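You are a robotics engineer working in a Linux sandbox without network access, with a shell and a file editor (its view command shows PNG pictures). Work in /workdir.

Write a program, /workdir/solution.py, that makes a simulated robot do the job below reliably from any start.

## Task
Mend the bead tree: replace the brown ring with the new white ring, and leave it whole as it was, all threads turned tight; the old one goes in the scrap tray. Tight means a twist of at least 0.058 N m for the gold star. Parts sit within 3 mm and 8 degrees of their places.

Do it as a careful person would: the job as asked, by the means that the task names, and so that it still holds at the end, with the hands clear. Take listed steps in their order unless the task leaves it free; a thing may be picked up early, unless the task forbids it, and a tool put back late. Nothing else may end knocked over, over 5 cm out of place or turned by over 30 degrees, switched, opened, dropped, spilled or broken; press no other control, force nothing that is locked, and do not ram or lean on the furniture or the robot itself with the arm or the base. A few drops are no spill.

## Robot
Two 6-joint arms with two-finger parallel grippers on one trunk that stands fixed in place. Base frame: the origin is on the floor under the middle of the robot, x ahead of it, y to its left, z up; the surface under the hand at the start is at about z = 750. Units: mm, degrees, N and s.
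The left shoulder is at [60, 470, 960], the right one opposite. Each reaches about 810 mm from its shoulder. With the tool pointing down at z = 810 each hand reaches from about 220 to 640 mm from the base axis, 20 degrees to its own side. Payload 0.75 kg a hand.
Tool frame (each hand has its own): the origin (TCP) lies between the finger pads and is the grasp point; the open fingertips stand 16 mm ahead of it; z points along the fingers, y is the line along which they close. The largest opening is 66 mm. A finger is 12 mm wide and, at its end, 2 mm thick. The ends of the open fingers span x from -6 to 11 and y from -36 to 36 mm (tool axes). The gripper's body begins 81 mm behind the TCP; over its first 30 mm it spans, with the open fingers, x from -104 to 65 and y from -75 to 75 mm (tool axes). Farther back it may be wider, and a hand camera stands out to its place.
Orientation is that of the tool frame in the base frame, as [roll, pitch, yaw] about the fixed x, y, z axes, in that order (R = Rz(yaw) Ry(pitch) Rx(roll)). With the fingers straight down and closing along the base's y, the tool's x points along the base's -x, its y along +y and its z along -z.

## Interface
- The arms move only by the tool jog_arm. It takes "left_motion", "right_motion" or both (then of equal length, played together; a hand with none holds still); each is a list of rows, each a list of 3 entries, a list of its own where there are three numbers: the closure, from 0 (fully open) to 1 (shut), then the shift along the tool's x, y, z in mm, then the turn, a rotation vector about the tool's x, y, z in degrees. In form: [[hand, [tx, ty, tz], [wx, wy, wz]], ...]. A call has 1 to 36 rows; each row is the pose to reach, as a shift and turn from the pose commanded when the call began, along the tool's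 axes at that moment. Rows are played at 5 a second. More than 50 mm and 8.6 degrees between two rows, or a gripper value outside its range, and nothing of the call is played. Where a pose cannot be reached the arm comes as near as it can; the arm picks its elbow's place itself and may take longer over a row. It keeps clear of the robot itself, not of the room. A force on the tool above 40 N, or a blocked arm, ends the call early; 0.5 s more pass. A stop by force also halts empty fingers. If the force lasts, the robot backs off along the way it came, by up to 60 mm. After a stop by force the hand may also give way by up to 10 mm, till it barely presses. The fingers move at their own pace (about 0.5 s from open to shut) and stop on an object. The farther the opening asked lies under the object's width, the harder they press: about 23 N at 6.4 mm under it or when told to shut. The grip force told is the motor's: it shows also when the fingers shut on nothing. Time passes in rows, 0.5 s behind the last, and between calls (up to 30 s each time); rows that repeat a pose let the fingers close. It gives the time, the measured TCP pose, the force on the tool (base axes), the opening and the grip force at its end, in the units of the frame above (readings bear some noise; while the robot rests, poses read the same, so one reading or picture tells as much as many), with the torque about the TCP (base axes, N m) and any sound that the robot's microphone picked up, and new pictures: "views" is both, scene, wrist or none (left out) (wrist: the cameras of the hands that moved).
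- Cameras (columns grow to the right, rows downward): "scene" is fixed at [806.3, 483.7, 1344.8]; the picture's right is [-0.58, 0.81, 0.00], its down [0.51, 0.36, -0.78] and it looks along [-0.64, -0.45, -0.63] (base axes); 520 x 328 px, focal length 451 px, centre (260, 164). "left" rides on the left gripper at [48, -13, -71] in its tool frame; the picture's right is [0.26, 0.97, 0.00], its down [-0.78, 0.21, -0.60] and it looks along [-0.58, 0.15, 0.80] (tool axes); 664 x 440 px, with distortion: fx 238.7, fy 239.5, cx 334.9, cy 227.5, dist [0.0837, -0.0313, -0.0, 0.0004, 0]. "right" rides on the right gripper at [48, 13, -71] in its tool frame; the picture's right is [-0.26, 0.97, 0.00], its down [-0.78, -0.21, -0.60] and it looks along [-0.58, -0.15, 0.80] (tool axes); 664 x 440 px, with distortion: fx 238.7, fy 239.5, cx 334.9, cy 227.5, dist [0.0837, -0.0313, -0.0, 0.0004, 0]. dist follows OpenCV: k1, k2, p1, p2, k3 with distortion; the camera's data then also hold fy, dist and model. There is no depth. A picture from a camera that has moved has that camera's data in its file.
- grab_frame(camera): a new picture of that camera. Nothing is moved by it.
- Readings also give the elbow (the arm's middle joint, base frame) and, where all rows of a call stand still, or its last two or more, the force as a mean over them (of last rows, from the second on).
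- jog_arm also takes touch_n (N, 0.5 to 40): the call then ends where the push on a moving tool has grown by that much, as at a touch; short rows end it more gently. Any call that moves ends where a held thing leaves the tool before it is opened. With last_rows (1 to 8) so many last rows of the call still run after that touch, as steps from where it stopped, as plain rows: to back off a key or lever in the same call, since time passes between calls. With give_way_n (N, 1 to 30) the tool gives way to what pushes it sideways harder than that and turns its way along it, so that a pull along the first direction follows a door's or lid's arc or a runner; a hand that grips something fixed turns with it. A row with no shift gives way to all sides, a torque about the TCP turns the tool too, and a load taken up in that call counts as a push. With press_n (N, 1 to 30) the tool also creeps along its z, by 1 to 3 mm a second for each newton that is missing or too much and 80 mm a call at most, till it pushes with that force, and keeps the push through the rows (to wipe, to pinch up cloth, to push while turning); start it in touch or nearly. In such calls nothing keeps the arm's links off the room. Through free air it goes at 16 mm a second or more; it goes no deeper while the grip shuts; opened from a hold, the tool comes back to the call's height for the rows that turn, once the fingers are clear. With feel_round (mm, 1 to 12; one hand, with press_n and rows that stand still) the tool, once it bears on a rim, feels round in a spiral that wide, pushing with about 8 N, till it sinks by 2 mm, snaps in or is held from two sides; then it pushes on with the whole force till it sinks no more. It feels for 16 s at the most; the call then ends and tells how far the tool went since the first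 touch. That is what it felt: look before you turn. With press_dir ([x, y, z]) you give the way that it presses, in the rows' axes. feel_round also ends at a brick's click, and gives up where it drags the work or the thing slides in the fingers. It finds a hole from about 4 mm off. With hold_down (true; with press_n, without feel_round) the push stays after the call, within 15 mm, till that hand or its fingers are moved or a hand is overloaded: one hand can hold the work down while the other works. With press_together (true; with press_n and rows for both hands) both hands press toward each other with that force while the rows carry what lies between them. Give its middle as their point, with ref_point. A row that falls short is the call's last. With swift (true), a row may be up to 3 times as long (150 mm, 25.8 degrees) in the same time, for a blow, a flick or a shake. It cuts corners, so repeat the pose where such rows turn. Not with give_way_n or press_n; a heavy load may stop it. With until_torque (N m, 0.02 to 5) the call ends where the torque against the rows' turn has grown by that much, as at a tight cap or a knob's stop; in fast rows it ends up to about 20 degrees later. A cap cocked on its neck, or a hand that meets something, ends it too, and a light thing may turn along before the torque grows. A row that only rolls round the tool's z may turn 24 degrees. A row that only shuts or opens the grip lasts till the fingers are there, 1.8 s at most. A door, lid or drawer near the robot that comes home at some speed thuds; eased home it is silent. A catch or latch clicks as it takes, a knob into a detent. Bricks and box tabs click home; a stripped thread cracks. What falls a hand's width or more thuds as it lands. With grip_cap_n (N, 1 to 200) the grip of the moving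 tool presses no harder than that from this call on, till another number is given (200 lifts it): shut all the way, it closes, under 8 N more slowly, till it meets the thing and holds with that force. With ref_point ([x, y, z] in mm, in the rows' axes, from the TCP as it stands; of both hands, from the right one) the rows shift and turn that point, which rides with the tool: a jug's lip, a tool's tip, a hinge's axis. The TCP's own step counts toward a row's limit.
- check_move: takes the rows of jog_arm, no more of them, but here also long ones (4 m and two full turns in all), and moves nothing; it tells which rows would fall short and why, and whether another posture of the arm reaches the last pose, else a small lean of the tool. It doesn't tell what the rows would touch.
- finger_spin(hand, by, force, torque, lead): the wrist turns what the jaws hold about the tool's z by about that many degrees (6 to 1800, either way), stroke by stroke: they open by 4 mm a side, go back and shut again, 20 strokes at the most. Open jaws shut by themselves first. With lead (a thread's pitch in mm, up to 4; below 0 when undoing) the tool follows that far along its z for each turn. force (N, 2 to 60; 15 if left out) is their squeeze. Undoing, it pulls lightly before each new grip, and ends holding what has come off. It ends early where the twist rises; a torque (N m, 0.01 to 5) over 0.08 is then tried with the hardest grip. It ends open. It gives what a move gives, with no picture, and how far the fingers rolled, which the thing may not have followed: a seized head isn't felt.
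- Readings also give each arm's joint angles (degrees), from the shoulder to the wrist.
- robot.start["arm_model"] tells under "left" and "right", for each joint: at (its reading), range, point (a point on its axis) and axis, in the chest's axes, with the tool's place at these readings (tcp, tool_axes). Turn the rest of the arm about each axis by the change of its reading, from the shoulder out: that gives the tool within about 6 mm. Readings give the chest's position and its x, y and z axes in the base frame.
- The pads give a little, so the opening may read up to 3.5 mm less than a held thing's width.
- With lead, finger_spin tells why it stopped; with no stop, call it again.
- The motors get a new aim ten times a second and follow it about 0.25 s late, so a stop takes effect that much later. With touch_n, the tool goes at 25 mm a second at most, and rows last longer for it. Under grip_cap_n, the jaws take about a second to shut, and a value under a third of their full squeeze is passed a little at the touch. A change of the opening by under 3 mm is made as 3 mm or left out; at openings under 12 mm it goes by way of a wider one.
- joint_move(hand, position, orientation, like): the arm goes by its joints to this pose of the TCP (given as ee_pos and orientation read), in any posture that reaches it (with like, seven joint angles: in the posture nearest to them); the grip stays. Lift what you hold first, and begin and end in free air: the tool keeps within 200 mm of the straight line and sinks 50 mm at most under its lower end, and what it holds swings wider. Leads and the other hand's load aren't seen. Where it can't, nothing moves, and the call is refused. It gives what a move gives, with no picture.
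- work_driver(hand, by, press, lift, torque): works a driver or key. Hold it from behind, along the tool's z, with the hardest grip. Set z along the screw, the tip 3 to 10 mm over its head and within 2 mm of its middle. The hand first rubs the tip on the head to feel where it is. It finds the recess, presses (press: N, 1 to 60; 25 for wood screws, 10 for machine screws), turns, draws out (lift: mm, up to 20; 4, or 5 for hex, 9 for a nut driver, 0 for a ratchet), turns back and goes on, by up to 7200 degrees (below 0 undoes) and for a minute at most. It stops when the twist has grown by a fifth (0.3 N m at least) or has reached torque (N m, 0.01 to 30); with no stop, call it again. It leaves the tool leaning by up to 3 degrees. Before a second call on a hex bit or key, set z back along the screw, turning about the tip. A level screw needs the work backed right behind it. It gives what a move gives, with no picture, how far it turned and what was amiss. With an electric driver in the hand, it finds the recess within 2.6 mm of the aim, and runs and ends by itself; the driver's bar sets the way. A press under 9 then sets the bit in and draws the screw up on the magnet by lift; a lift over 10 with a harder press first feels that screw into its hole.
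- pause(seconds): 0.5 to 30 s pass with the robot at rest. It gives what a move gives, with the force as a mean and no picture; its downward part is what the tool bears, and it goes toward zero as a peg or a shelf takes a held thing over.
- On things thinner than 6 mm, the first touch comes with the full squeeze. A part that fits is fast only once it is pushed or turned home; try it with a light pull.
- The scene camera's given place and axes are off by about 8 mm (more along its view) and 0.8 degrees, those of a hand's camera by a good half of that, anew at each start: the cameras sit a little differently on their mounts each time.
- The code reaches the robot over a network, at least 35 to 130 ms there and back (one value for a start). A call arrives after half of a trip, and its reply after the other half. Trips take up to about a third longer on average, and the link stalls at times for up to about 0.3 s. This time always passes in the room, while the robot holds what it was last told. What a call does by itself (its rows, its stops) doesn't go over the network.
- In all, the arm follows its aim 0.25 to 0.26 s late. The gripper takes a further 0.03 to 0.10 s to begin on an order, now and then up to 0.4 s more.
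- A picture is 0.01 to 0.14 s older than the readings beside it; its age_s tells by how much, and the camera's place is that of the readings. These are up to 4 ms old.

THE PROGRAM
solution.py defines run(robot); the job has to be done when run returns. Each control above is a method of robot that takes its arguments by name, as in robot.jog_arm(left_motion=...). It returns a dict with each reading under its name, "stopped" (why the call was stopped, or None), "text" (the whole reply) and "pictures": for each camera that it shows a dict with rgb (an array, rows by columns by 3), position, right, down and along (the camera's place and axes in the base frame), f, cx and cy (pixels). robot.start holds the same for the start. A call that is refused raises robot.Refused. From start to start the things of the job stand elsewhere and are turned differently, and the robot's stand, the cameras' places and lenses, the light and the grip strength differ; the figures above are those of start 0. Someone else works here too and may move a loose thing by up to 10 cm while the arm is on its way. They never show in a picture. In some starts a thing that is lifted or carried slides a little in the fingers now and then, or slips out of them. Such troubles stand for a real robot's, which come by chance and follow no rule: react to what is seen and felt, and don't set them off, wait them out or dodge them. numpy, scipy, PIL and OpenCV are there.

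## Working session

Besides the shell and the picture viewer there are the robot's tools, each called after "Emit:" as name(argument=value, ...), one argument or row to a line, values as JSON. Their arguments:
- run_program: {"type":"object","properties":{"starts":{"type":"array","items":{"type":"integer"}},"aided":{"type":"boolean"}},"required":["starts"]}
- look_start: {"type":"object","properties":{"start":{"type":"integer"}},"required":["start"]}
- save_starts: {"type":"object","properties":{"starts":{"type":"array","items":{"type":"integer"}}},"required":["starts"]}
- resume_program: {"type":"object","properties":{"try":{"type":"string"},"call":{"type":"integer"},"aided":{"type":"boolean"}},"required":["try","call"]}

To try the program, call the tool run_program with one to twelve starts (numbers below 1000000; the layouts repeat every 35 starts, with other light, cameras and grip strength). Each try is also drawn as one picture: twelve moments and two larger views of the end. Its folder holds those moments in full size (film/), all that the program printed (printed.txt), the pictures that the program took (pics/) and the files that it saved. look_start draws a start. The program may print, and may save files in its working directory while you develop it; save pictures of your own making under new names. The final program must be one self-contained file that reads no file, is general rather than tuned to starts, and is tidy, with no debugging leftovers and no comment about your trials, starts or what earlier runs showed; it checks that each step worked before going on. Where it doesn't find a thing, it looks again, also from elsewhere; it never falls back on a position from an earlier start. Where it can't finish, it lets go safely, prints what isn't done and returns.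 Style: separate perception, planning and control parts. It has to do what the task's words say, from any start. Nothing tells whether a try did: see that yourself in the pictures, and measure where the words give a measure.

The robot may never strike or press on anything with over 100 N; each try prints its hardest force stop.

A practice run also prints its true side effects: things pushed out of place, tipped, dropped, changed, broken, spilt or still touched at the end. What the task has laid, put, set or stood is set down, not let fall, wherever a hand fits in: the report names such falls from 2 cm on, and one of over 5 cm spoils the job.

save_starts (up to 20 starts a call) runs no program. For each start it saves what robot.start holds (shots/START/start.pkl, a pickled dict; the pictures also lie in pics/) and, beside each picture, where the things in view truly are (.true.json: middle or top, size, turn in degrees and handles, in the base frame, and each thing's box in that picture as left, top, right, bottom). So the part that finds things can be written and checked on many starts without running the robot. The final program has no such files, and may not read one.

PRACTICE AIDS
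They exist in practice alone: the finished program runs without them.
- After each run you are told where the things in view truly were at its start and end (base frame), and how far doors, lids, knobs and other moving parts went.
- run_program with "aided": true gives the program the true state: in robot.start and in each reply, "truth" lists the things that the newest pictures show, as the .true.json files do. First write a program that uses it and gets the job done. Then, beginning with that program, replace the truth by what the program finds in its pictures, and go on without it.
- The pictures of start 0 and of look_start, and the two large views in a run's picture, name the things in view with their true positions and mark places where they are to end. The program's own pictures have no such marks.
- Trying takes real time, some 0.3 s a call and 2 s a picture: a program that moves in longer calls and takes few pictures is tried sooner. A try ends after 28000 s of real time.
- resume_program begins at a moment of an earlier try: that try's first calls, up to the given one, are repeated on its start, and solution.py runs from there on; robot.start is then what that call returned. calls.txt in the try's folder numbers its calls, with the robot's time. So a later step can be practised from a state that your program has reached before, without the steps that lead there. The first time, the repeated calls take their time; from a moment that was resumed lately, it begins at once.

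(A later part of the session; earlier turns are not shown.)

```bash
cd /workdir; cat src/d_control.py src/e_plan.py
```

```text
# ---------------------------------------------------------------------------
# Control
# ---------------------------------------------------------------------------

DOWN = np.diag([-1.0, 1.0, -1.0])
FULL_OPENING = 66.0
FINGERTIPS = np.array([0.0, 0.0, TIP_Z])
JOINTS = [0, 1, 3, 4, 5, 6]


class Trouble(Exception):
    """The job cannot be finished."""


class Mishap(Exception):
    """A step went wrong and may be tried again."""


class Arm:
    """Kinematics of one arm, from the model that the robot gives."""

    def __init__(self, start, side):
        model, chest = start["arm_model"][side], np.array(start["chest position"], float)
        self.home = np.array(model["at"], float)[JOINTS]
        self.limits = np.array(model["range"], float)[JOINTS]
        self.axes = unit(np.array(model["axis"])[JOINTS])
        self.points = np.array(model["point"])[JOINTS] + chest
        self.tool = pose(Rotation.from_matrix(np.array(model["tool_axes"]).T).as_matrix(),
                         np.array(model["tcp"]) + chest)
        self.shoulder, elbow, wrist = self.points[1], self.points[2], self.points[4]
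        self.span = np.linalg.norm(elbow - self.shoulder) + np.linalg.norm(wrist - elbow)
        self.wrist_in_tool = apply(inverse(self.tool), wrist)

    def forward(self, angles):
        """Tool pose and its change (mm, degrees) for each degree of each joint."""
        frame, axes, points = np.eye(4), [], []
        rotations = turn(self.axes * (angles - self.home)[:, None])
        for axis, point, rot in zip(self.axes, self.points, rotations):
            axes.append(frame[:3, :3] @ axis)
            points.append(apply(frame, point))
            frame = frame @ pose(rot, point - rot @ point)
        tool = frame @ self.tool
        levers = np.radians(np.cross(axes, tool[:3, 3] - np.array(points)))
        return tool, np.vstack([levers.T, np.array(axes).T])

    def solve(self, target, angles):
        angles = np.array(angles, float)
        for _ in range(40):
            tool, jacobian = self.forward(angles)
            error = pose_error(tool, target)
            if abs(error).max() < 0.005:
                break
            step = np.linalg.solve(jacobian.T @ jacobian + 1e-3 * np.eye(6), jacobian.T @ error)
            angles += step * min(1.0, 15 / abs(step).max())
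            angles[2] = max(angles[2], 13.0)
        return angles

    def spare_reach(self, target):
        """How much farther (mm) the arm could stretch at this tool pose."""
        return self.span - np.linalg.norm(apply(target, self.wrist_in_tool) - self.shoulder)


def pose_error(now, target):
    return np.r_[target[:3, 3] - now[:3, 3], turn_of(target[:3, :3] @ now[:3, :3].T)]


class Hand:
    """One arm with its gripper and camera.

    Poses are the tool's as read, turned by the lean that the camera has shown it to have.
    Friction holds each joint until its command leads by DEAD_BAND; moves allow for that.
    """

    DEAD_BAND = np.array([0.27, 0.54, 0.36, 0.08, 0.08, 0.22])
    STIFFNESS = np.array([4.1, 3.5])        # of shoulder and elbow, N m for each degree of lead
    IDLE_TORQUE = np.array([0.5, 0.1])      # what these two read without any lead
    ROLL_LIMIT = 170.0
    SPARE_REACH = 10.0      # a straighter arm reads its own friction as a great force
    EASY_REACH = 50.0       # with this much to spare the arm is steady enough for fine work

    def __init__(self, robot, side):
        self.robot, self.side = robot, side
        self.arm = Arm(robot.start, side)
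        self.mount = nominal_mount(side)
        self.lean = np.eye(3)
        self.closure = 0.0
        self.take_in(robot.start)
        self.aim = self.angles.copy()       # the joint angles that are commanded

    def take_in(self, reply):
        """Keep a reply's readings; the joint angles are sharpened by the finer pose reading."""
        self.reply = reply
        self.reading = pose(Rotation.from_euler("xyz", reply[f"{self.side}_orientation"],
                                                degrees=True).as_matrix(), reply[f"{self.side}_ee_pos"])
        self.opening = float(reply[f"{self.side}_width"])
        angles = np.array(reply[f"{self.side}_joint angles"], float)[JOINTS]
        tool, jacobian = self.arm.forward(angles)
        weight = np.array([1, 1, 1, 3, 3, 3.0])
        jacobian = jacobian * weight[:, None]
        self.angles = angles + np.linalg.solve(jacobian.T @ jacobian + 9 * np.eye(6),
                                               jacobian.T @ (pose_error(tool, self.reading) * weight))

    @property
    def pose(self):
        return pose(self.lean @ self.reading[:3, :3], self.reading[:3, 3])

    @property
    def roll_angle(self):
        return self.angles[5]

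    def as_read(self, target):
        return pose(self.lean.T @ target[:3, :3], target[:3, 3])

    def picture(self):
        self.stay(views="wrist")
        return self.reply["pictures"][self.side]

    def look(self):
        picture = self.picture()
        return View(picture, self.pose @ self.mount, finger_bodies(self.pose, self.opening))

    def spare_reach(self, target):
        return self.arm.spare_reach(self.as_read(target))

    def within_reach(self, target, point=FINGERTIPS, hinge=None):
        """A pose leant about a point of the tool (and a given axis) until the arm reaches it."""
        pivot = apply(target, point)
        axis = unit(np.cross(UP, self.arm.shoulder - pivot))
        if hinge is not None and abs(hinge @ axis) > 0.4:
            axis = hinge * np.sign(hinge @ axis)
        for angle in np.arange(0, 45, 0.25):
            leant = shift(*pivot) @ pose(turn(angle * axis)) @ shift(*-pivot) @ target
            if self.spare_reach(leant) >= self.SPARE_REACH:
                return leant
        raise Trouble("a place is out of reach")

    def felt_lead(self):
        """How far the commands of shoulder and elbow lead, as the force reading shows it."""
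        levers = np.degrees(self.jacobian(self.arm.wrist_in_tool)[:3, 1:3]) / 1000
        return (self.IDLE_TORQUE - np.array(self.reply[f"{self.side}_ft_force"]) @ levers) / self.STIFFNESS

    def play(self, rows, **options):
        """Send rows and let the arm come to rest; a stop that wasn't asked for is a mishap."""
        self.take_in(self.robot.jog_arm(**{f"{self.side}_motion": rows + rows[-1:] * 2}, **options))
        stopped = self.reply["stopped"]
        if stopped:
            self.aim = self.angles + np.r_[0, self.felt_lead(), 0, 0, 0]
            if "until_torque" not in options or "torque" not in stopped:
                raise Mishap(stopped)
        return bool(stopped)

    def stay(self, **options):
        self.play([[self.closure, [0, 0, 0], [0, 0, 0]]], **options)

    def command(self, aims):
        """Take the joint commands through these aims, one a row."""
        origin = inverse(self.arm.forward(self.aim)[0])
        steps = [origin @ self.arm.forward(aim)[0] for aim in aims]
        self.play([[self.closure, step[:3, 3].tolist(), turn_of(step).tolist()] for step in steps])
        self.aim = np.clip(aims[-1], self.angles - 5, self.angles + 5)

    def follow(self, path):
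        """Go through joint angles, each joint led by its dead band in the way that it goes."""
        band = self.DEAD_BAND * (0.8 if len(path) > 2 else 1.0)     # a joint under way sticks less
        lead, leads = np.zeros(6), []
        for step in np.diff(path, axis=0):
            going = (abs(step) > 1e-3) & (abs(path - path[0]).max(axis=0) > 0.025)
            lead = np.where(going, np.sign(step) * band, lead)
            leads.append(lead)
        aims = list(path[1:] + leads)
        self.command([path[0] + leads[0]] + aims if len(aims) > 1 else aims)
        known = (lead != 0) | [0, 1, 1, 0, 0, 0]
        lead[1:3] = self.felt_lead()
        self.aim += (0.7 if len(path) > 2 else 0.3) * known * (self.angles + lead - self.aim)

    def line(self, target, pace):
        """Joint angles along the straight way to a pose, rolling the way that the wrist can."""
        start, goal = self.arm.forward(self.angles)[0], self.as_read(target)
        way = goal[:3, 3] - self.reading[:3, 3]
        swing = turn_of(aligning(self.reading[:3, 2], goal[:3, 2]))
        shortest = turn_of(self.reading[:3, :3].T @ turn(-swing) @ goal[:3, :3])[2]
        for twist in (shortest, shortest - np.copysign(360, shortest)):
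            count = int(max(np.linalg.norm(way) / pace, np.linalg.norm([*swing, twist]) / 6.5)) + 1
            path = [self.angles]
            for share in np.arange(1, count + 1) / count:
                rot = turn(share * swing) @ start[:3, :3] @ turn([0, 0, share * twist])
                path.append(self.arm.solve(pose(rot, start[:3, 3] + share * way), path[-1]))
            if abs(path[-1][5]) < self.ROLL_LIMIT + 4:
        raise Mishap("the wrist cannot turn that far")

    def move(self, target, pace=25.0):
        """Go straight to a pose, pace mm a row."""
        target = self.within_reach(target)
        path = self.line(target, pace)
        while len(path) > 33:
            self.follow(path[:31])
            path = self.line(target, pace)
        self.follow(path)

    def rest(self):
        """Bring the commands back to where the joints are, so that nothing creeps or pushes."""
        self.command([self.angles])

    def jacobian(self, point):
        jacobian = self.arm.forward(self.angles)[1]
        jacobian[:3] += np.radians(np.cross(jacobian[3:].T, self.reading[:3, :3] @ point)).T
        return jacobian

    def settle(self, target, across=0.7, along=1.2, tilt=1.0):
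        """Nudge the fingertips to within these mm, and the tool's axes to within tilt, of a pose."""
        target = self.within_reach(target)
        for _ in range(16):
            error = np.r_[apply(target, FINGERTIPS) - apply(self.pose, FINGERTIPS), pose_error(self.pose, target)[3:]]
            if np.linalg.norm(error[:2]) < across and abs(error[2]) < along and abs(error[3:]).max() < tilt:
                return
            if np.linalg.norm(error[:3]) > 6 or np.linalg.norm(error[3:]) > 3:
                self.move(target, 8.0)
            else:
                self.follow(np.array([self.angles, self.angles + 0.8 * self.nudge(error)]))

    def nudge(self, error):
        """The joint steps that best undo an error of the fingertips with few joints moving."""
        weight = np.array([1, 1, 0.7, 0.6, 0.6, 0.3])
        jacobian, error = self.jacobian(FINGERTIPS) * weight[:, None], error * weight
        unsteady = 0.07 ** 2 * (jacobian ** 2).sum(axis=0)
        best = (error @ error, np.zeros(6))
        for choice in range(1, 64):
            used = np.flatnonzero([choice >> k & 1 for k in range(6)])
            part = jacobian[:, used]
            step = np.zeros(6)
            step[used] = np.linalg.solve(part.T @ part + 0.05 * np.eye(len(used)), part.T @ error)
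            cost = ((jacobian @ step - error) ** 2).sum() + 0.5 * unsteady[used].sum()
            best = min(best, (cost, step), key=lambda option: option[0])
        return best[1]

    def borne(self):
        """Whether something under the hand pushes back with a few newtons."""
        return self.felt_lead()[0] > self.DEAD_BAND[1] + 0.45

    def laden(self):
        """Whether the rising hand carries a few newtons."""
        return self.felt_lead()[0] < -self.DEAD_BAND[1] - 0.3

    def lower(self, point, goal, step=1.3):
        """Take a point of the tool the last way down to a goal, by the shoulder, while the wrist steers.

        Returns whether it got there; if not, something bears it.
        """
        for _ in range(40):
            error = goal - apply(self.pose, point)
            if error[2] > -0.3 or self.borne():
                return error[2] > -0.3
            jacobian, (shoulder, elbow) = self.jacobian(point), self.felt_lead()
            stride = np.clip(-error[2], 0.7, step) / -jacobian[2, 1]
            steer = np.linalg.solve(jacobian[:2, 3:5], 0.45 * np.clip(error[:2], -2, 2) - stride * jacobian[:2, 1])
            slack = max(0.8 * self.DEAD_BAND[1] - shoulder, 0)
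            self.command([self.aim + [0, stride + 0.7 * slack, 0.5 * (0.1 - elbow), *steer, 0]])
        raise Mishap("the hand does not sink")

    def land(self, depth):
        """Go down until something bears the hand, at most this far; tells whether it did."""
        return not self.lower(FINGERTIPS, apply(self.pose, FINGERTIPS) - depth * UP, 2.0)

    def pull_up(self, height):
        """Raise the command step by step until the hand has risen this far, whatever hangs on it."""
        goal = self.pose[2, 3] + height
        self.move(shift(z=height - 3) @ self.pose, 3.0)
        for _ in range(12):
            if self.pose[2, 3] >= goal:
                return
            self.command([self.aim + np.linalg.solve(self.jacobian(FINGERTIPS), [0, 0, 2.5, 0, 0, 0])])
        raise Mishap("the hand does not rise")

    def bear_down(self, force):
        """Press straight down on what the fingers hold, each joint led by its share of the load."""
        levers = -np.degrees(self.arm.forward(self.angles)[1][2, 1:3]) / 1000
        lead = np.r_[0, force * levers / self.STIFFNESS + [1.3 * self.DEAD_BAND[1], 0], 0, 0, 0]
        self.command([self.angles + share * lead for share in (0.35, 0.7, 1.0)])

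    def jaws(self, opening):
        self.closure = float(np.clip(1 - opening / FULL_OPENING, 0, 1))
        self.stay()

    def roll(self, degrees, pace=22.0, **options):
        """Turn the last joint alone, clockwise as seen from the wrist; tells whether a twist ended it."""
        count = int(abs(degrees) / pace) + 1
        stopped = self.play([[self.closure, [0, 0, 0], [0, 0, degrees * (k + 1) / count]] for k in range(count)],
                            **options)
        if not stopped:
            self.aim[5] -= degrees
        return stopped

    def roll_to(self, angle):
        if abs(angle - self.roll_angle) > 3:
            self.roll(self.roll_angle - angle)

    def roll_for(self, yaw):
        """The angle of the last joint that gives this yaw here."""
        return wrap(self.roll_angle + yaw - heading_of(self.pose))
# ---------------------------------------------------------------------------
# Planning
# ---------------------------------------------------------------------------

TABLE_HEIGHT = 750.0
TRAVEL_HEIGHT = 145.0       # of the TCP over the table: clear of the whole tree
OVERVIEW_HEIGHT = 250.0
RING_GRIP = np.array([2.5, 0.0, TIP_Z - 2.5])       # where a held ring's middle lies in the tool
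STAR_GRIP = np.array([0.0, 0.0, TIP_Z + 17.5])      # where the held star's foot lies


def down(at, yaw=0.0, point=(0, 0, 0)):
    """The tool pointing straight down, with this point of it at a place."""
    return pose(turn([0, 0, yaw]) @ DOWN, at) @ shift(*-np.asarray(point, float))


def underside(shape):
    return np.array([0.0, 0.0, 0.0 if shape is STAR else -RING_HEIGHT / 2])


def opening_for(shape):
    return 40.0 if shape is STAR else min(shape.width + 14, FULL_OPENING)


def between_pads(shape, held):
    """A part's pose in the tool once the jaws have centred it; the star's plate lies flat on them."""
    x, _, z = held[:3, 3]
    if shape is not STAR:
        return pose(held[:3, :3], (x, 0, z))
    return pose(aligning(-UP, held[:3, 2] * [1, 0, 1]) @ DOWN, (x, 0, z))


def placing(held, point, at, yaw=0.0):
    """The tool pose that holds a part (pose held in the tool) level, with a point of it at a place."""
    rot = turn([0, 0, yaw]) @ DOWN
    rot = aligning(rot @ held[:3, 2], UP) @ rot
    return pose(rot, at - rot @ apply(held, point))


def pulled_in(hand, target, spare=25.0):
    """A pose brought toward the shoulder until the arm reaches it without leaning."""
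    inward = shift(*5 * unit((hand.arm.shoulder - target[:3, 3]) * [1, 1, 0]))
    for _ in range(120):
        if hand.spare_reach(target) >= spare:
            break
        target = inward @ target
    return target


def overview_pose(hand, place, table):
    """A pose from which the hand's camera sees the table round a place."""
    return pulled_in(hand, down([max(place[0] - 10, 250.0), place[1], table + OVERVIEW_HEIGHT]))


def parking_spot(hand, clearance, tree, table):
    """The bare place nearest to the tree that has room for the fingers and is easy to reach."""
    places = Overhead.GRID[::2, ::2].reshape(-1, 2)
    away = np.linalg.norm(places - tree.at[:2], axis=1)
    stretch = np.linalg.norm(places - hand.arm.shoulder[:2], axis=1)
    room = clearance.at(places)
    usable = (away > 110) & (stretch > 260) & (stretch < hand.arm.span - hand.EASY_REACH) & (room > 42)
    if not usable.any():
        return None
    cost = away + 8 * np.maximum(60 - room, 0)
    return np.r_[places[usable][cost[usable].argmin()], table]


def sliding_way(clearance, tree, cost):
    """The cheapest level shift of the tree that keeps its plinth off other things."""
    plinth = apply(tree.frame, PLINTH_TOP)
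    needed = min(clearance.at(plinth).min(), 8.0)
    steps = np.arange(-70.0, 71.0, 5.0)
    ways = [np.array([x, y, 0.0]) for x in steps for y in steps if np.hypot(x, y) <= 70]
    free = [way for way in ways
            if clearance.at(plinth + np.linspace(0, 1, 8)[:, None, None] * way).min() >= needed]
    return min(free, key=cost)


def fits_wrist(hand, at, yaw):
    """Whether the last joint can take this yaw over a place, with some play left."""
    toward = np.asarray(at)[:2] - hand.arm.shoulder[:2]
    return abs(wrap(yaw - np.degrees(np.arctan2(toward[1], toward[0])))) < hand.ROLL_LIMIT - 15


def clear_of_tree(tool, tree):
    """How far the camera and the gripper's body stay from the tree's axis, or above its top."""
    body = [[x, y, -81] for x in (-104, -60, -20, 20, 65) for y in (-75, -35, 0, 35, 75)]
    camera = [[x, y, -55] for x in (30, 50, 70) for y in (-35, 0, 35)]
    points = apply(tool, body + camera) - tree.at
    top = STAR_SEAT + 33 if tree.top is STAR else ROD_TOP
    return float(np.maximum(np.linalg.norm(points[:, :2], axis=1) - 20, 3 * (points[:, 2] - top)).min())


def ring_grip_yaw(hand, clearance, tree, ring, at):
    """The yaw at which open fingers best fit round a ring on the table."""
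    def cost(yaw):
        upright = down(at, yaw, RING_GRIP)
        tool = hand.within_reach(upright, RING_GRIP)
        tips = [[TIP_X, side * (ring.width / 2 + out), TIP_Z] for side in (1, -1) for out in (12, 22)]
        crowding = max(18 - clearance.at(apply(tool, tips)).min(), 0) + max(25 - clear_of_tree(tool, tree), 0)
        return 10 * crowding + 400 * abs(tool[2, 1]) + 0.2 * abs(yaw)

    return min((yaw for yaw in range(-180, 180, 10) if fits_wrist(hand, at, yaw)), key=cost)


def flat_grip_yaw(hand, at, heading, tree):
    """Of the two yaws that close the fingers along the same line, the one that suits better."""
    def cost(yaw):
        return 10 * max(25 - clear_of_tree(hand.within_reach(down(at, yaw, FINGERTIPS)), tree), 0) + 0.2 * abs(yaw)

    return min((yaw for yaw in (wrap(heading), wrap(heading + 180)) if fits_wrist(hand, at, yaw)), key=cost)
```

```bash
cd /workdir; cat src/f_job.py
```

```text
# ---------------------------------------------------------------------------
# The job
# ---------------------------------------------------------------------------

class Workplace:
    """What is known of the things on the table, and how the working hand finds out more."""

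    def __init__(self, robot):
        self.robot = robot
        self.hands = [Hand(robot, side) for side in ("left", "right")]
        self.hand = self.hands[0]
        self.table = TABLE_HEIGHT
        self.tree = Tree(np.eye(4))
        self.tray = None
        self.places = {}        # where the undersides of loose parts were last seen
        self.load = None        # (shape, pose in the tool) of what the fingers hold

    # --- getting about -----------------------------------------------------

    def rise(self):
        lift = self.table + TRAVEL_HEIGHT - self.hand.pose[2, 3]
        if lift > 8:
            self.hand.move(shift(z=lift) @ self.hand.pose, 12.0)

    def travel(self, target):
        """Go up, across and down to a pose."""
        self.rise()
        lift = self.table + TRAVEL_HEIGHT - target[2, 3]
        if lift > 8:
            self.hand.move(shift(z=lift) @ target)
        self.hand.move(target, 12.0 if lift > 8 else 25.0)

    def withdraw(self, hand):
        hand.move(down([320.0, 0.8 * hand.arm.shoulder[1], self.table + 290]))

    def scene_view(self):
        return View(self.robot.grab_frame(camera="scene")["pictures"]["scene"])

    def overview(self, place):
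        self.travel(overview_pose(self.hand, place, self.table))
        return self.hand.look()

    def overviews(self, near, spot):
        """Views round a place, then round the places that spot finds from the scene camera, then all over."""
        for offset in ((0, 0), (-70, 0), (70, 0)):
            yield self.overview(near[:2] + offset)
        self.withdraw(self.hand)
        for place in spot(self.scene_view()):
            yield self.overview(place)
        for offset in ((0, 150), (0, -150), (-110, 150), (-110, -150), (110, 150), (110, -150), (-50, 320), (-50, -320)):
            yield self.overview(self.tree.at[:2] + offset)

    # --- finding things ----------------------------------------------------

    def prepare(self):
        """Choose the hand that reaches the tree best, and get to know its camera."""
        for hand in self.hands:
            self.withdraw(hand)
        views = [self.scene_view()] + [View(hand.picture()) for hand in self.hands]
        views += [View(picture) for picture in self.robot.start["pictures"].values()]
        sightings = [found for view in views for found in spot_trees(view, self.tree.model, self.table)]
        self.tree.frame = max(sightings, key=lambda found: found[0])[1] if sightings else shift(400, 0, self.table)
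        self.hand = max(self.hands, key=lambda hand: hand.spare_reach(down(self.tree.at)))
        self.calibrate()
        self.find_tree()
        rings = spot_rings(views[0], WHITE_RING, self.table)
        self.places[WHITE_RING] = np.r_[rings[0][1] if rings else self.tree.at[:2], self.table]
        self.tray = spot_tray(views[0], self.table)

    def calibrate(self):
        hand = self.hand
        for offset in ((-120, 140), (-120, -140), (-60, 220), (-160, 0)):
            self.travel(pulled_in(hand, down(self.tree.at + [*offset, 170])))
            pictures = []
            for opening in (FULL_OPENING, 33.0):
                hand.jaws(opening)
                pictures.append((hand.picture(), hand.opening))
            hand.mount, quality = find_mount(pictures, hand.side)
            hand.jaws(FULL_OPENING)
            if quality > 0.75:
                return
        raise Trouble("the fingertips are not clear in the hand's camera")

    def find_tree(self):
        """Search for the tree and measure it."""
        tree = self.tree

        def spot(view):
            return [frame[:2, 3] for _, frame in spot_trees(view, tree.model, self.table)]

        for view in self.overviews(tree.at, spot):
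            for place in spot(view)[:2]:
                tree.frame = shift(*place, self.table - TABLE_LEVEL) @ pose(tree.frame[:3, :3])
                self.travel(pulled_in(self.hand, down([*place, self.table + TRAVEL_HEIGHT + 20]), 5))
                if self.survey_tree(40.0, 8.0) and self.look_at_tree():
                    return
        raise Trouble("the tree is not to be found")

    def look_at_tree(self):
        """Measure the tree from where its rod or star shows well; returns the fit, or None."""
        offset = [5, 0, 110] if self.load else [-15, 0, 103] if self.tree.top is STAR else [-32, 0, 75]
        target = down(self.tree.at + offset)
        if np.linalg.norm(self.hand.pose[:2, 3] - self.tree.at[:2]) > 50:
            self.travel(target)
        else:
            self.hand.move(shift(z=max(target[2, 3] - self.hand.pose[2, 3], 0)) @ self.hand.pose, 10.0)
            self.hand.move(target, 15.0)
        return self.survey_tree(14.0, 1.5)

    def survey_tree(self, reach, tilt):
        """Measure the tree from here; as it stands upright, this also shows how the hand leans."""
        hand, tree = self.hand, self.tree
        view = hand.look()
        fit = tree.survey(view, self.measure_load(view), reach, tilt)
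        if fit.match < 0.5:
            return None
        in_tool = inverse(hand.pose) @ fit.frame
        hand.lean = aligning(fit.axis, UP) @ hand.lean
        fit.frame = hand.pose @ in_tool
        tree.accept(fit)
        self.table = tree.at[2] + TABLE_LEVEL
        return fit

    def check_tree(self):
        if not self.look_at_tree():
            self.find_tree()

    def track_tree(self, reach=0.0, lifted=0.0):
        """Measure the tree and the load in one picture."""
        view = self.hand.look()
        fit = self.tree.track(view, self.measure_load(view, self.tree.bodies), reach, lifted)
        if fit.match < 0.4:
            raise Mishap("the tree is not where it was")
        self.tree.accept(fit)

    def measure_load(self, view, others=()):
        """Bring the load's pose in the tool up to date; returns it as a list of bodies."""
        if not self.load:
            return []
        shape, held = self.load
        fit = fit_held(view, shape, self.hand.pose @ held, others)
        if fit.match < 0.35:
            raise Mishap(f"the {shape.name} is not seen in the fingers")
        self.load = shape, inverse(self.hand.pose) @ fit.frame
        return fit.bodies

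    def load_on_tree(self):
        """Where the middle of the load's underside is in the tree's frame."""
        shape, held = self.load
        return apply(inverse(self.tree.frame) @ self.hand.pose @ held, underside(shape))

    def room_round_tree(self):
        """Look down on the tree: finds how its plinth is turned, and returns the clearance round it."""
        self.check_tree()
        view = self.overview(self.tree.at)
        self.tree.align_with_plinth(view)
        return Clearance(view, self.table, [(TREE_BULK, self.tree.frame)])

    def free_spot(self):
        tree, toward = self.tree, np.sign(self.hand.arm.shoulder[1])
        for offset in ((-75, 170), (-75, 290), (20, 170), (-75, -170)):
            view = self.overview(tree.at[:2] + np.multiply(offset, [1, toward]))
            spot = parking_spot(self.hand, Clearance(view, self.table), tree, self.table)
            if spot is not None:
                return spot
        raise Trouble("there is no room on the table")

    def find_tray(self):
        def spot(view):
            tray = spot_tray(view, self.table)
            return [] if tray is None else [tray[:2, 3]]

        for view in self.overviews(self.tree.at if self.tray is None else self.tray[:3, 3], spot):
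            self.tray = spot_tray(view, self.table)
            if self.tray is not None:
                return
        raise Trouble("the scrap tray is not to be found")

    def find_loose(self, shape):
        """Search the table for a part; returns its pose and the view that shows it."""
        def spot(view):
            found = spot_stars(view, self.table) if shape is STAR else spot_rings(view, shape, self.table)
            return [place for _, place in found if np.linalg.norm(place - self.tree.at[:2]) > 40]

        height = self.places[shape][2] - underside(shape)[2]
        for view in self.overviews(self.places[shape], spot):
            fits = [fit_loose(view, shape, [*place, height]) for place in spot(view)]
            fit = max(fits, key=lambda f: f.match, default=None)
            if fit and fit.match > 0.55:
                self.places[shape][:2] = view.on_level(view.project(fit.at), height)[0, :2]
                return shift(*self.places[shape][:2], height) @ spin(heading_of(fit.frame)), view
        raise Trouble(f"the {shape.name} is not to be found")


class Job(Workplace):
    """Takes the tree apart down to the brown ring and builds it up again, with one hand."""

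    TRIES = 5
    STROKES = 30
    PRESS = 8.0                     # N on the star while it is turned
    SNUG, TIGHT = 0.08, 0.12        # N m
    SEARCH = [(0, 0), (0, 0), (0, 0), (1.1, 0), (-1.1, 0), (0, 1.1), (0, -1.1), (2, 0), (-2, 0)]

    def __init__(self, robot):
        super().__init__(robot)
        self.drawn = np.zeros(3)    # how far the tree has been slid from its place

    def steps(self):
        """The job as (what it achieves, action)s."""
        upper = (TOP_RING, BLUE_RING, RED_RING)
        return ([("finding the tree", self.prepare), ("drawing the tree into easy reach", self.draw_near)]
                + [(f"taking off the {part.name}", partial(self.set_aside, part)) for part in (STAR, *upper)]
                + [("putting the brown ring in the scrap tray", self.scrap)]
                + [(f"putting on the {ring.name}", partial(self.put_on, ring)) for ring in (WHITE_RING, *upper[::-1])]
                + [("screwing the gold star on tight", self.crown), ("sliding the tree back", self.slide_back)])

    def attempt(self, action):
        for _ in range(self.TRIES):
            try:
                return action()
            except (Mishap, self.robot.Refused) as mishap:
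                print(f"Trying again: {mishap}")
                self.recover()
        raise Trouble("it went wrong too often")

    def recover(self):
        """Find out whether the load is still held, and get the hand up into free air."""
        hand = self.hand
        hand.rest()
        if self.load and self.load[0] is self.tree.top:
            self.load = None
        elif self.load and hand.opening < self.load[0].width - 4:
            self.places[self.load[0]] = np.r_[hand.pose[:2, 3], self.table]
            self.load = None
        if not self.load and hand.closure == 1:
            hand.jaws(hand.opening + 14)
        self.rise()

    # --- picking up and setting down ---------------------------------------

    def grip(self, shape, frame):
        """Shut the fingers on a part that lies between them, and take it as the load."""
        hand = self.hand
        hand.jaws(0)
        if not shape.width - 3.5 < hand.opening < shape.width + 2.5:
            raise Mishap(f"the fingers missed the {shape.name}")
        self.load = shape, between_pads(shape, inverse(hand.pose) @ frame)

    def release(self):
        self.hand.rest()
        self.hand.jaws(opening_for(self.load[0]))
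        self.load = None

    def pick_up(self, shape):
        """Get a part into the fingers, wherever it is."""
        if self.load:
            return
        if self.tree.top is shape:
            self.unscrew() if shape is STAR else self.lift_off(shape)
        else:
            self.lift_from_table(shape)

    def lift_off(self, ring):
        hand, tree = self.hand, self.tree
        self.check_tree()
        hand.jaws(opening_for(ring))
        hand.move(down(tree.on_rod(ROD_TOP + 12), 0, RING_GRIP), 12.0)
        self.track_tree(8.0)
        hand.move(down(tree.top_frame[:3, 3] + 3 * UP, 0, RING_GRIP), 6.0)
        self.track_tree()
        hand.settle(down(tree.top_frame[:3, 3], 0, RING_GRIP), across=1.0)
        self.grip(ring, tree.top_frame)
        tree.parts.pop()
        hand.move(shift(z=ROD_TOP + 10 - self.load_on_tree()[2]) @ hand.pose, 4.0)
        self.track_tree(5.0)

    def lift_from_table(self, shape):
        hand, point = self.hand, STAR_GRIP if shape is STAR else RING_GRIP
        frame, view = self.find_loose(shape)
        at = frame[:3, 3]
        if shape is STAR:
            yaw = flat_grip_yaw(hand, at, heading_of(frame), self.tree)
        else:
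            bulk = Shape("ring with a margin", [cylinder(shape.width / 2 + 7, -4.5, 4.5, GREY)])
            yaw = ring_grip_yaw(hand, Clearance(view, self.table, [(bulk, frame)]), self.tree, shape, at)
        hand.jaws(opening_for(shape))
        self.travel(hand.within_reach(down(at, yaw, point), point) @ shift(z=-50))
        for reach, back in ((25.0, 22.0), (6.0, 4.0), (3.0, 0.0)):
            fit = fit_loose(hand.look(), shape, at, reach)
            if fit.match < 0.55:
                raise Mishap(f"the {shape.name} is not where it was")
            at = fit.at
            if shape is STAR:
                yaw += wrap(heading_of(fit.frame) - yaw, 180)
            target = hand.within_reach(down(at, yaw, point), point) @ shift(z=-back)
            hand.move(target, 6.0) if back else hand.settle(target, across=0.6 if shape is STAR else 1.0)
        self.grip(shape, fit.frame)
        hand.move(shift(z=15) @ hand.pose, 4.0)
        self.measure_load(hand.look())

    def set_down(self, spot, yaw=0.0):
        """Lower the load until the surface at a spot bears it, and let go."""
        hand, shape = self.hand, self.load[0]

        def resting():
            """The tool's pose with the load at the spot, and how far the load's rim then hangs lower."""
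            held = self.load[1]
            tool = hand.within_reach(placing(held, underside(shape), spot, yaw), apply(held, underside(shape)))
            return tool, shape.width / 2 * np.linalg.norm((tool @ held)[:2, 2])

        self.travel(shift(z=35) @ resting()[0])
        self.measure_load(hand.look())
        target, sag = resting()
        hand.move(shift(z=sag + 9) @ target, 6.0)
        if not hand.land(22.0):
            raise Mishap(f"nothing bears the {shape.name}")
        foot = apply(hand.pose @ self.load[1], underside(shape)) - sag * UP
        if foot[2] > spot[2] + 7:
            raise Mishap(f"the {shape.name} finds no level place")
        self.places[shape] = foot
        self.release()
        hand.move(hand.pose @ shift(z=-25), 6.0)

    def set_aside(self, shape):
        spot = self.free_spot()
        self.pick_up(shape)
        self.set_down(spot)

    def scrap(self):
        hand = self.hand
        self.find_tray()
        self.pick_up(BROWN_RING)
        self.travel(pulled_in(hand, down([self.tray[0, 3] + 25, self.tray[1, 3], self.table + TRAVEL_HEIGHT + 20]), 5))
        self.tray = spot_tray(hand.look(), self.table)
        if self.tray is None:
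            raise Mishap("the scrap tray is not where it was")
        spot = self.tray[:3, 3]
        self.set_down(spot, flat_grip_yaw(hand, spot, heading_of(self.tray) + 90, self.tree))

    # --- the rod -----------------------------------------------------------

    def thread_on(self, taken):
        """Lower the load's hole onto the rod, at one place after another until it has taken."""
        hand, tree = self.hand, self.tree
        bottom = underside(self.load[0])

        def hover(height):
            return placing(self.load[1], bottom, tree.on_rod(ROD_TOP + height))

        self.travel(hover(20))
        self.track_tree(15.0)
        for offset in self.SEARCH:
            aside = np.r_[offset, 0]
            hand.move(shift(*aside) @ hover(8), 4.0)
            self.track_tree()
            hand.settle(shift(*aside) @ hover(4), across=0.8, along=2.0)
            self.track_tree()
            hand.lower(apply(self.load[1], bottom), tree.on_rod(ROD_TOP - 5.5) + aside)
            self.track_tree(5.0)
            if taken():
                return
            hand.move(shift(z=ROD_TOP + 10 - self.load_on_tree()[2]) @ hand.pose, 4.0)
        raise Mishap("the hole does not find the rod")

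    def put_on(self, ring):
        hand, tree = self.hand, self.tree
        self.check_tree()
        self.pick_up(ring)
        self.thread_on(lambda: self.load_on_tree()[2] < ROD_TOP - 3.5)
        seat = RING_HEIGHT * (len(tree.parts) - 0.5)
        while self.load_on_tree()[2] > seat + 9 and not hand.borne():
            height = max(self.load_on_tree()[2] - 15, seat + 5)
            hand.move(placing(self.load[1], underside(ring), tree.on_rod(height)), 3.0)
            self.track_tree()
        hand.land(14.0)
        self.track_tree()
        if self.load_on_tree()[2] > seat + 4:
            raise Mishap(f"the {ring.name} sticks on the rod")
        spun = heading_of(inverse(tree.frame) @ hand.pose @ self.load[1])
        self.release()
        tree.parts.append((ring, shift(z=seat + RING_HEIGHT / 2) @ spin(spun)))
        self.check_tree()

    # --- the star ----------------------------------------------------------

    def star_grip(self, yaw=0.0):
        """The tool upright over the rod, with the fingertips at the middle of the star's plate."""
        return down(self.tree.on_rod(self.tree.star_height), yaw, STAR_GRIP)

    def reach_for_star(self):
        """Bring the open fingers down round the star on the tree."""
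        self.check_tree()
        self.hand.jaws(opening_for(STAR))
        self.hand.move(shift(z=12) @ self.star_grip(), 10.0)
        self.track_tree(8.0)
        self.hand.move(self.star_grip(), 5.0)

    def take_star(self, sense=0):
        """Centre on the star and shut the fingers on it, with the wrist wound up for turning this way."""
        hand, tree = self.hand, self.tree

        def wind_up():
            angle = hand.roll_for(heading_of(tree.top_frame))
            options = [a for a in angle + np.arange(-360, 361, 180) if abs(a) < hand.ROLL_LIMIT]
            hand.roll_to(max(options, key=lambda a: sense * a if sense else -abs(a - hand.roll_angle)))

        wind_up()
        self.track_tree(6.0)
        wind_up()
        upright = self.star_grip(heading_of(hand.pose))
        hand.settle(hand.within_reach(upright, hinge=upright[:3, 1]), across=0.8, along=2.0, tilt=0.8)
        self.grip(STAR, tree.top_frame)

    def turn_star(self, degrees, press=PRESS, **options):
        """Turn the star clockwise as far as the wrist allows, pressing so that the plinth stays put.

        Tells whether a twist ended it.
        """
        hand, before = self.hand, self.hand.roll_angle
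        hand.bear_down(press)
        stopped = hand.roll(np.clip(degrees, before - hand.ROLL_LIMIT, before + hand.ROLL_LIMIT), **options)
        self.tree.turn_star(before - hand.roll_angle)
        return stopped

    def star_lifts(self):
        """Pull at the star and see whether it leaves the tree; if the tree comes along, it is set down."""
        hand, tree = self.hand, self.tree
        standing, before = tree.at[2], self.load_on_tree()[2]
        hand.pull_up(7.0)
        risen, laden = self.load_on_tree()[2] - before, hand.laden()
        star = tree.parts.pop()
        try:
            self.track_tree(5.0, risen)
            free = self.load_on_tree()[2] - before > risen / 2
        except Mishap:
            free = not laden
        if not free:
            tree.parts.append(star)
            tree.frame = shift(z=standing - tree.at[2]) @ tree.frame
            hand.land(risen + 6)
        return free

    def unscrew(self):
        self.reach_for_star()
        for _ in range(self.STROKES):
            self.take_star(-1)
            self.turn_star(-360)
            if self.tree.star_height >= STAR_FREE and self.star_lifts():
                self.hand.move(shift(z=10) @ self.hand.pose, 3.0)
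                return
            self.release()
        raise Trouble("the star does not come off")

    def start_thread(self):
        """Turn the star that has been set on the rod; tells whether the thread holds it."""
        hand, tree = self.hand, self.tree
        x, y, height = self.load_on_tree()
        if np.hypot(x, y) > 2.5 or height > ROD_TOP - 0.3:
            return False
        heading = heading_of(inverse(tree.frame) @ hand.pose @ self.load[1])
        tree.parts.append((STAR, shift(z=STAR_FREE) @ spin(heading)))
        self.turn_star(200, self.PRESS / 2, pace=12.0, until_torque=self.SNUG)
        if not self.star_lifts():
            self.release()
            return True
        hand.move(shift(z=4) @ hand.pose, 3.0)
        hand.roll_to(hand.roll_for(0.0))
        return False

    def crown(self):
        if self.tree.top is STAR:
            self.reach_for_star()
        else:
            self.check_tree()
            self.pick_up(STAR)
            self.thread_on(self.start_thread)
        snug = False
        for _ in range(self.STROKES):
            self.take_star(1)
            tight = snug and self.turn_star(90, pace=3.0, until_torque=self.TIGHT)
            snug = not snug and self.turn_star(360, pace=12.0, until_torque=self.SNUG)
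            self.release()
            if tight:
                break
        else:
            raise Trouble("the star does not get tight")
        self.check_tree()

    # --- the whole tree ----------------------------------------------------

    def slide_tree(self, cost):
        """Slide the tree by its star, the way that costs least."""
        hand, tree = self.hand, self.tree
        way = sliding_way(self.room_round_tree(), tree, cost)
        if np.linalg.norm(way) < 8:
            return
        before = tree.at
        self.reach_for_star()
        if np.linalg.norm(tree.at - before) > 10:
            raise Mishap("the tree has been moved")
        self.take_star()
        hand.move(shift(*way) @ hand.pose, 3.0)
        tree.frame, self.drawn = shift(*way) @ tree.frame, self.drawn + way
        hand.land(10.0)
        self.release()
        self.check_tree()

    def lacking_reach(self, way, wanted):
        return max(wanted - self.hand.spare_reach(shift(*way) @ self.star_grip()), 0)

    def draw_near(self):
        hand = self.hand
        if self.lacking_reach(np.zeros(3), hand.EASY_REACH) > 15:
            self.slide_tree(lambda way: self.lacking_reach(way, hand.EASY_REACH) + 0.1 * np.linalg.norm(way))

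    def slide_back(self):
        if np.linalg.norm(self.drawn) > 8:
            self.slide_tree(lambda way: np.linalg.norm(self.drawn + way)
                            + 5 * self.lacking_reach(way, self.hand.SPARE_REACH + 2))


def run(robot):
    job = Job(robot)
    for name, action in job.steps():
        job.attempt(action)
    job.rise()
    job.withdraw(job.hand)
```

```bash
cd /workdir; cat dev/wrap.py dev/build.py dev/show.sh dev/mv.py dev/mq.py dev/look.py dev/lib.py; cat dev/t4.py
```

```text
# ---- development wrapper ----
import pickle, functools, traceback, time as _time
np.set_printoptions(precision=2, suppress=True, linewidth=200)
PAD = 2000; MOVES = []; LOG = []; STACK = []; JOB = [None]; CALLS = [0]
NAMES = {'large green ring': 'large green bead ring', 'red ring': 'red bead ring', 'blue ring': 'blue bead ring', 'small green ring': 'small green bead ring'}
def _tr(rep, *names):
    out = []
    for n in names:
        for t in rep.get('truth') or []:
            if t['name'] == NAMES.get(n, n) and 'centre' in t: out.append('%s %s y%.0f t%.0f' % (n[:7], np.array(t['centre']).astype(int).tolist(), t['yaw'], t['tilt'])); break
    return ' | '.join(out)
def say(*a):
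    h = JOB[0].hand; print('%4d %4.0f' % (CALLS[0], h.reply['time_s']), ' ' * len(STACK), *a)
class Spy:
    def __init__(self, robot): self._r = robot; self.start = robot.start; self.Refused = robot.Refused
    def __getattr__(self, n):
        f = getattr(self._r, n)
        def g(**k):
            r = f(**k); CALLS[0] += 1
            if JOB[0] and n != 'grab_frame':
                sd = JOB[0].hand.side; MOVES.append(dict(call=CALLS[0], t=r['time_s'], tag='/'.join(STACK), q=r[sd + '_joint angles'], f=r[sd + '_ft_force'], tq=r[sd + '_wrist_torque'], pos=r[sd + '_ee_pos'], w=r[sd + '_width'], stopped=r.get('stopped'), text=r['text'] if r.get('stopped') or 'sound' in r['text'] or 'hear' in r['text'] else None))
            if r.get('stopped'): say('STOP', r['stopped'][:130], 'q', np.round(r[JOB[0].hand.side + '_joint angles']), 'F', r[JOB[0].hand.side + '_ft_force'])
            odd = [x for x in r if 'reach' in x or 'sound' in x or 'heard' in x]
            if odd: say('NOTE', [(x[:60], str(r[x])[:80]) for x in odd])
            if r.get('pictures') and JOB[0]:
                j = JOB[0]; h = j.hand; k['camera'] = list(r['pictures'])[0]
                if n != 'grab_frame' and k['camera'] == h.side: h.take_in(r)
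                p = dict(r['pictures'][k['camera']]); p['rgb'] = cv2.imencode('.png', p['rgb'])[1]
                LOG.append(dict(tag='/'.join(STACK), call=CALLS[0], cam=k['camera'], pic=p, pose=h.pose, mount=h.mount, opening=h.opening, truth=r.get('truth'), state=state(j)))
            return r
        return g
def state(j):
    h = j.hand
    return dict(side=h.side, mount=h.mount.tolist(), lean=h.lean.tolist(), closure=h.closure, lead=(h.aim - h.angles).tolist(), table=float(j.table), frame=j.tree.frame.tolist(),
                parts=[(s.name, p.tolist()) for s, p in j.tree.parts], places={s.name: np.array(p).tolist() for s, p in j.places.items()},
                load=j.load and (j.load[0].name, j.load[1].tolist()), extra={k: (v.tolist() if isinstance(v, np.ndarray) else v) for k, v in vars(j).items() if k in ('tray', 'drawn', 'tight')})
SHAPES = {s.name: s for s in (BASE_RING, BROWN_RING, WHITE_RING, RED_RING, BLUE_RING, TOP_RING, STAR)}
def restore(j, s):
    j.hand = h = [x for x in j.hands if x.side == s['side']][0]
    h.mount, h.lean, h.closure, h.aim, j.table, j.tree.frame = np.array(s['mount']), np.array(s['lean']), s['closure'], h.angles + s['lead'], s['table'], np.array(s['frame'])
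    j.tree.parts = [(SHAPES[n], np.array(p)) for n, p in s['parts']]; j.places = {SHAPES[n]: np.array(p) for n, p in s['places'].items()}
    j.load = s['load'] and (SHAPES[s['load'][0]], np.array(s['load'][1]))
    for k, v in s['extra'].items(): setattr(j, k, np.array(v) if isinstance(v, list) else v)
def trace(cls, name, after=None):
    f = getattr(cls, name)
    @functools.wraps(f)
    def g(self, *a, **k):
        label = name + ''.join(':' + x.name for x in a if isinstance(x, Shape))
        if after is None: say(label)
        STACK.append(label)
        try: r = f(self, *a, **k)
        finally: STACK.pop()
        if after: after(self, r, *a)
        return r
    setattr(cls, name, g)
def _rel(j):
    if not j.load: return ''
    s, held = j.load; p = apply(j.hand.pose @ held, underside(s)) - j.tree.on_rod(ROD_TOP)
    return 'rel %s held %s %s' % (p, held[:3, 3], np.degrees(held[:2, 2]))
for n in ('prepare', 'find_tree', 'set_aside', 'scrap', 'put_on', 'crown', 'lift_from_table', 'lift_off', 'unscrew', 'thread_on', 'set_down', 'recover', 'find_tray', 'slide_tree', 'stand_up'):
    if hasattr(Job, n): trace(Job, n)
trace(Job, 'calibrate', lambda j, r: say('mount', j.hand.side, j.hand.mount[:3, 3]))
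trace(Job, 'survey_tree', lambda j, r, *a: say('survey', bool(r), j.tree.at, 'lean', turn_of(j.hand.lean), 'off', np.array([p[:2, 3] for _, p in j.tree.parts]).ravel(), _tr(j.hand.reply, 'black marble plinth')))
trace(Job, 'track_tree', lambda j, r, *a: say('track' if j.load else '~track', j.tree.at, _rel(j)))
trace(Job, 'free_spot', lambda j, r: say('spot', r))
trace(Job, 'grip', lambda j, r, s, f: 'take_star' in STACK or say('grip', j.hand.opening, j.load[1][:3, 3], _tr(j.hand.reply, s.name)))
trace(Job, 'take_star', lambda j, r, *a: None)
_release = Job.release
def _rel2(j):
    s = j.load[0]
    if s is not j.tree.top: say('release', apply(j.hand.pose @ j.load[1], underside(s)), 'table %.1f' % j.table, _tr(j.hand.reply, s.name))
    _release(j)
Job.release = _rel2
trace(Hand, 'lower', lambda h, r, *a: say('lowered', r, 'felt', h.felt_lead()))
trace(Hand, 'pull_up', lambda h, r, *a: say('pulled, felt', h.felt_lead()))
trace(Job, 'room_round_tree', lambda j, r: say('plinth heading %.0f' % heading_of(j.tree.frame)))
trace(Job, 'turn_star', lambda j, r, d, *a: say('turned %.0f' % d, r, 'z %.1f' % j.tree.parts[-1][1][2, 3], 'hd %.0f' % heading_of(j.tree.frame), 'q6 %.0f' % j.hand.roll_angle, _tr(j.hand.reply, 'gold star', 'black marble plinth')))
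trace(Job, 'star_lifts', lambda j, r: say('lifts', r))
def _fits(owner, name):
    f = getattr(owner, name) if owner else globals()[name]
    def g(*a, **k):
        r = f(*a, **k); LOG[-1].setdefault('fits', []).append((name, r.frame, [(s.name, p) for s, p in r.parts], r.edges.points, r.edges.found & (abs(r.edges.offset) < .8)))
        say('  ~', name, r.parts[0][0].name if not owner else '', '%.2f' % r.match, r.at, np.degrees(r.axis[:2]), ' '.join('%.1f' % r.edges.match(i) for i in range(len(r.parts))) if owner else ''); return r
    setattr(owner, name, g) if owner else globals().__setitem__(name, g)
_fits(Tree, 'survey'); _fits(Tree, 'track'); _fits(None, 'fit_loose'); _fits(None, 'fit_held')
_init = Job.__init__
def _job_init(self, robot):
    if RESUME: robot.start.update(RESUME['model'])
    _init(self, robot); JOB[0] = self
    if RESUME: restore(self, RESUME['state']); CALLS[0] = RESUME['call']
Job.__init__ = _job_init
_steps = Job.steps
Job.steps = lambda self: _steps(self)[RESUME['step']:] if RESUME else _steps(self)
_run = run
def summary():
    r = JOB[0].hand.reply; print('END', _tr(r, 'black marble plinth', 'gold star'))
def run(robot):
    try: (EXPERIMENT or _run)(Spy(robot))
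    except Exception: traceback.print_exc(limit=-3)
    finally:
        pickle.dump(dict(log=LOG, moves=MOVES, model={k: robot.start[k] for k in ('arm_model', 'chest position')}), open('log.pkl', 'wb'))
        print(' ' * PAD)
"""build.py [final] | [run call step [experiment.py]]"""
import sys,glob,pickle
src=''.join(open(f).read().rstrip('\n')+'\n\n\n' for f in sorted(glob.glob('/workdir/src/[a-y]_*.py'))).rstrip('\n')+'\n'
a=sys.argv[1:]
if a!=['final']:
    res=None; exp='EXPERIMENT = None\n'
    if len(a)>=3:
        L=pickle.load(open(f'/workdir/runs/{a[0]}/log.pkl','rb')); e=[x for x in L['log'] if x['call']==int(a[1])][0]
        res=dict(model=L['model'],state=e['state'],call=e['call'],step=int(a[2]))
    if len(a) in (1,4): exp=open('/workdir/dev/'+a[-1]).read()
    src+='RESUME = %r\n'%res+open('/workdir/dev/wrap.py').read()+exp
compile(src,'solution.py','exec'); open('/workdir/solution.py','w').write(src)
#!/bin/bash
# show.sh run [from [to]] : compact printout
awk -v a=${2:-0} -v b=${3:-99999} '{ if ($1 ~ /^[0-9]+$/) c=$1; if (c>=a && c<=b) print }' /workdir/runs/$1/printed.txt | grep -v "${HIDE:-~}" | sed -E 's/ off \[[^]]*\]//; s/ +/ /g; s/\[ /[/g; s/([0-9]\.[0-9])[0-9]/\1/g; s/gold st/star/; s/black m/plinth/' | grep -v '^ *$' | cut -c1-${W:-170}
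import pickle,sys,numpy as np
np.set_printoptions(precision=2, suppress=True, linewidth=200)
L=pickle.load(open(f'/workdir/runs/{sys.argv[1]}/log.pkl','rb'))
a,b=int(sys.argv[2]),int(sys.argv[3])
for m in L['moves']:
    if a<=m['call']<=b: print(m['call'],'%.0f'%m['t'],m['tag'].split('/')[-1][:12],'pos',m['pos'],'q6 %.0f'%m['q'][6],'w',m['w'],'f',m['f'],'tq',m['tq'],m['stopped'] or '')
import pickle,sys,numpy as np
np.set_printoptions(precision=1, suppress=True, linewidth=200)
L=pickle.load(open(f'/workdir/runs/{sys.argv[1]}/log.pkl','rb'))
a,b=int(sys.argv[2]),int(sys.argv[3])
for m in L['moves']:
    if a<=m['call']<=b: print(m['call'],m['tag'].split('/')[-1][:9],m['pos'],np.array(m['q'])[[0,1,3,4,5,6]],'w',m['w'],'f',np.round(m['f']).astype(int))
"""look.py run size k call call ... : draws the logged fits"""
import sys; sys.path.insert(0,'/workdir/dev')
exec(open('/workdir/dev/lib.py').read())
def entry_view(e):
    p=dict(e['pic']); p['rgb']=cv2.imdecode(p['rgb'],1)
    return View(p) if e['cam']=='scene' else View(p,e['pose']@e['mount'],finger_bodies(e['pose'],e['opening']))
def load(run): return {e['call']:e for e in pickle.load(open(f'/workdir/runs/{run}/log.pkl','rb'))['log']}
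if __name__=='__main__' and sys.argv[0].endswith('look.py'):
    L=load(sys.argv[1]); size,k=int(sys.argv[2]),int(sys.argv[3]); ims=[]
    for c in sys.argv[4:]:
        e=L[int(c)]; v=entry_view(e); print(c,e['pose'][:3,3],e['pic'].get('age_s'))
        F=e.get('fits',[]); cen=np.round(v.project(F[-1][3]).mean(0)) if F and len(F[-1][3]) else np.array([330,260.])
        im=crop(np.clip(v.rgb,0,255).astype(np.uint8),cen[0],cen[1],size,size,k,.75)
        for f in F[-1:]:
            for u,ok in zip(v.project(f[3]),f[4]):
                q=np.round((u-cen+size//2+.5)*k-.5).astype(int); cv2.rectangle(im,(int(q[0]),int(q[1])),(int(q[0])+1,int(q[1])+1),(255,255,255) if ok else (255,0,255),-1)
        ims.append(im)
    montage(ims,min(len(ims),max(1,1300//(size*k))),labels=sys.argv[4:])
import glob, pickle, sys, time
for f in sorted(glob.glob('/workdir/src/[a-y]_*.py')): exec(compile(open(f).read(), f, 'exec'))
np.set_printoptions(precision=2, suppress=True, linewidth=160)
from mont import montage, crop
def toolpose(st, side): return pose(Rotation.from_euler('xyz', st[side+'_orientation'], degrees=True).as_matrix(), st[side+'_ee_pos'])
def draw(view, fits, size=120, k=4, centre=None, gamma=.75):
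    c = np.round(view.project(fits[0].edges.points).mean(0) if centre is None else centre)
    im = crop(np.clip(view.rgb, 0, 255).astype(np.uint8), c[0], c[1], size, size, k, gamma)
    for f in fits:
        e = f.edges
        for u, o, ok in zip(view.project(e.points), e.offset, e.found):
            q = np.round((u - c + size // 2 + .5) * k - .5).astype(int)
            cv2.rectangle(im, (int(q[0]), int(q[1])), (int(q[0]) + 1, int(q[1]) + 1), (255, 255, 255) if ok and abs(o) < .8 else (255, 0, 255), -1)
    return im
import sys,json; sys.path.insert(0,'dev')
exec(open('dev/lib.py').read())
def rect(t):
    c=np.array(t['centre'][:2]); s=np.array(t['size'][:2])/2; R=turn([0,0,t['yaw']])[:2,:2]
    return c,s,R
def dist(a,b,off):
    ca,sa,Ra=rect(a); cb,sb,Rb=rect(b)
    e=np.linspace(-1,1,21); P=np.vstack([np.c_[e,e*0+k] for k in(-1,1)]+[np.c_[e*0+k,e] for k in(-1,1)])*sa@Ra.T+ca+off
    if b['name']=='white ring': return np.linalg.norm(P-cb,axis=1).min()-25
    q=abs((P-cb)@Rb)-sb; return np.linalg.norm(np.maximum(q,0),axis=1).min()
for s in range(35):
    st=pickle.load(open(f'shots/{s}/start.pkl','rb')); T={}
    for f in glob.glob(f'shots/{s}/pics/*.true.json'):
        for t in json.load(open(f))['things']:
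            if 'centre' in t and 'size' in t: T[t['name']]=t
    p=T.get('black marble plinth')
    if not p: print(s,'?'); continue
    at=np.r_[p['centre'][:2],829.]
    arms=[Arm(st,x) for x in('left','right')]; sp=[a.spare_reach(down(at+[0,0,3],0,STAR_GRIP)) for a in arms]; a=arms[int(np.argmax(sp))]
    u=unit(a.shoulder[:2]-at[:2]); oth=[t for n,t in T.items() if 'ring' not in n and n not in('gold star','black marble plinth') or n=='white ring']
    free=next((d for d in range(0,125,5) if min(dist(p,t,u*d) for t in oth)<6),125); near=min(oth,key=lambda t:dist(p,t,u*free))
    print(s,at[:2].astype(int),'yaw',int(p['yaw']),'spare %.0f'%max(sp),'free',free,near['name'][:10] if free<125 else '',end=' | ' if s%2==0 else '\n')
print(); print()
for s in (2,5,7,8,9,10,11,13,14,15,16,17,20,23,24,27,30,34):
    st=pickle.load(open(f'shots/{s}/start.pkl','rb')); T={}
    for f in glob.glob(f'shots/{s}/pics/*.true.json'):
        for t in json.load(open(f))['things']:
            if 'centre' in t and 'size' in t: T[t['name']]=t
    p=T['black marble plinth']; at=np.r_[p['centre'][:2],832.]; a=Arm(st,'right' if s==34 else 'left')
    oth=[t for n,t in T.items() if 'ring' not in n and n not in('gold star','black marble plinth') or n=='white ring']
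    best=(-99,)
    for ang in range(0,360,10):
        u=turn([0,0,ang])[:2,0]
        for d in range(0,75,5):
            if d and min(dist(p,t,u*d) for t in oth)<12: break
            sp=a.spare_reach(down(at+[*(u*d),0],0,STAR_GRIP)); best=max(best,(min(sp,50)-.05*d,round(sp),ang,d))
    print(s,best[1:],'ring',np.array(T['white ring']['centre'][:2])-at[:2],'tray',np.array(T['scrap tray']['centre'][:2])-at[:2])
```

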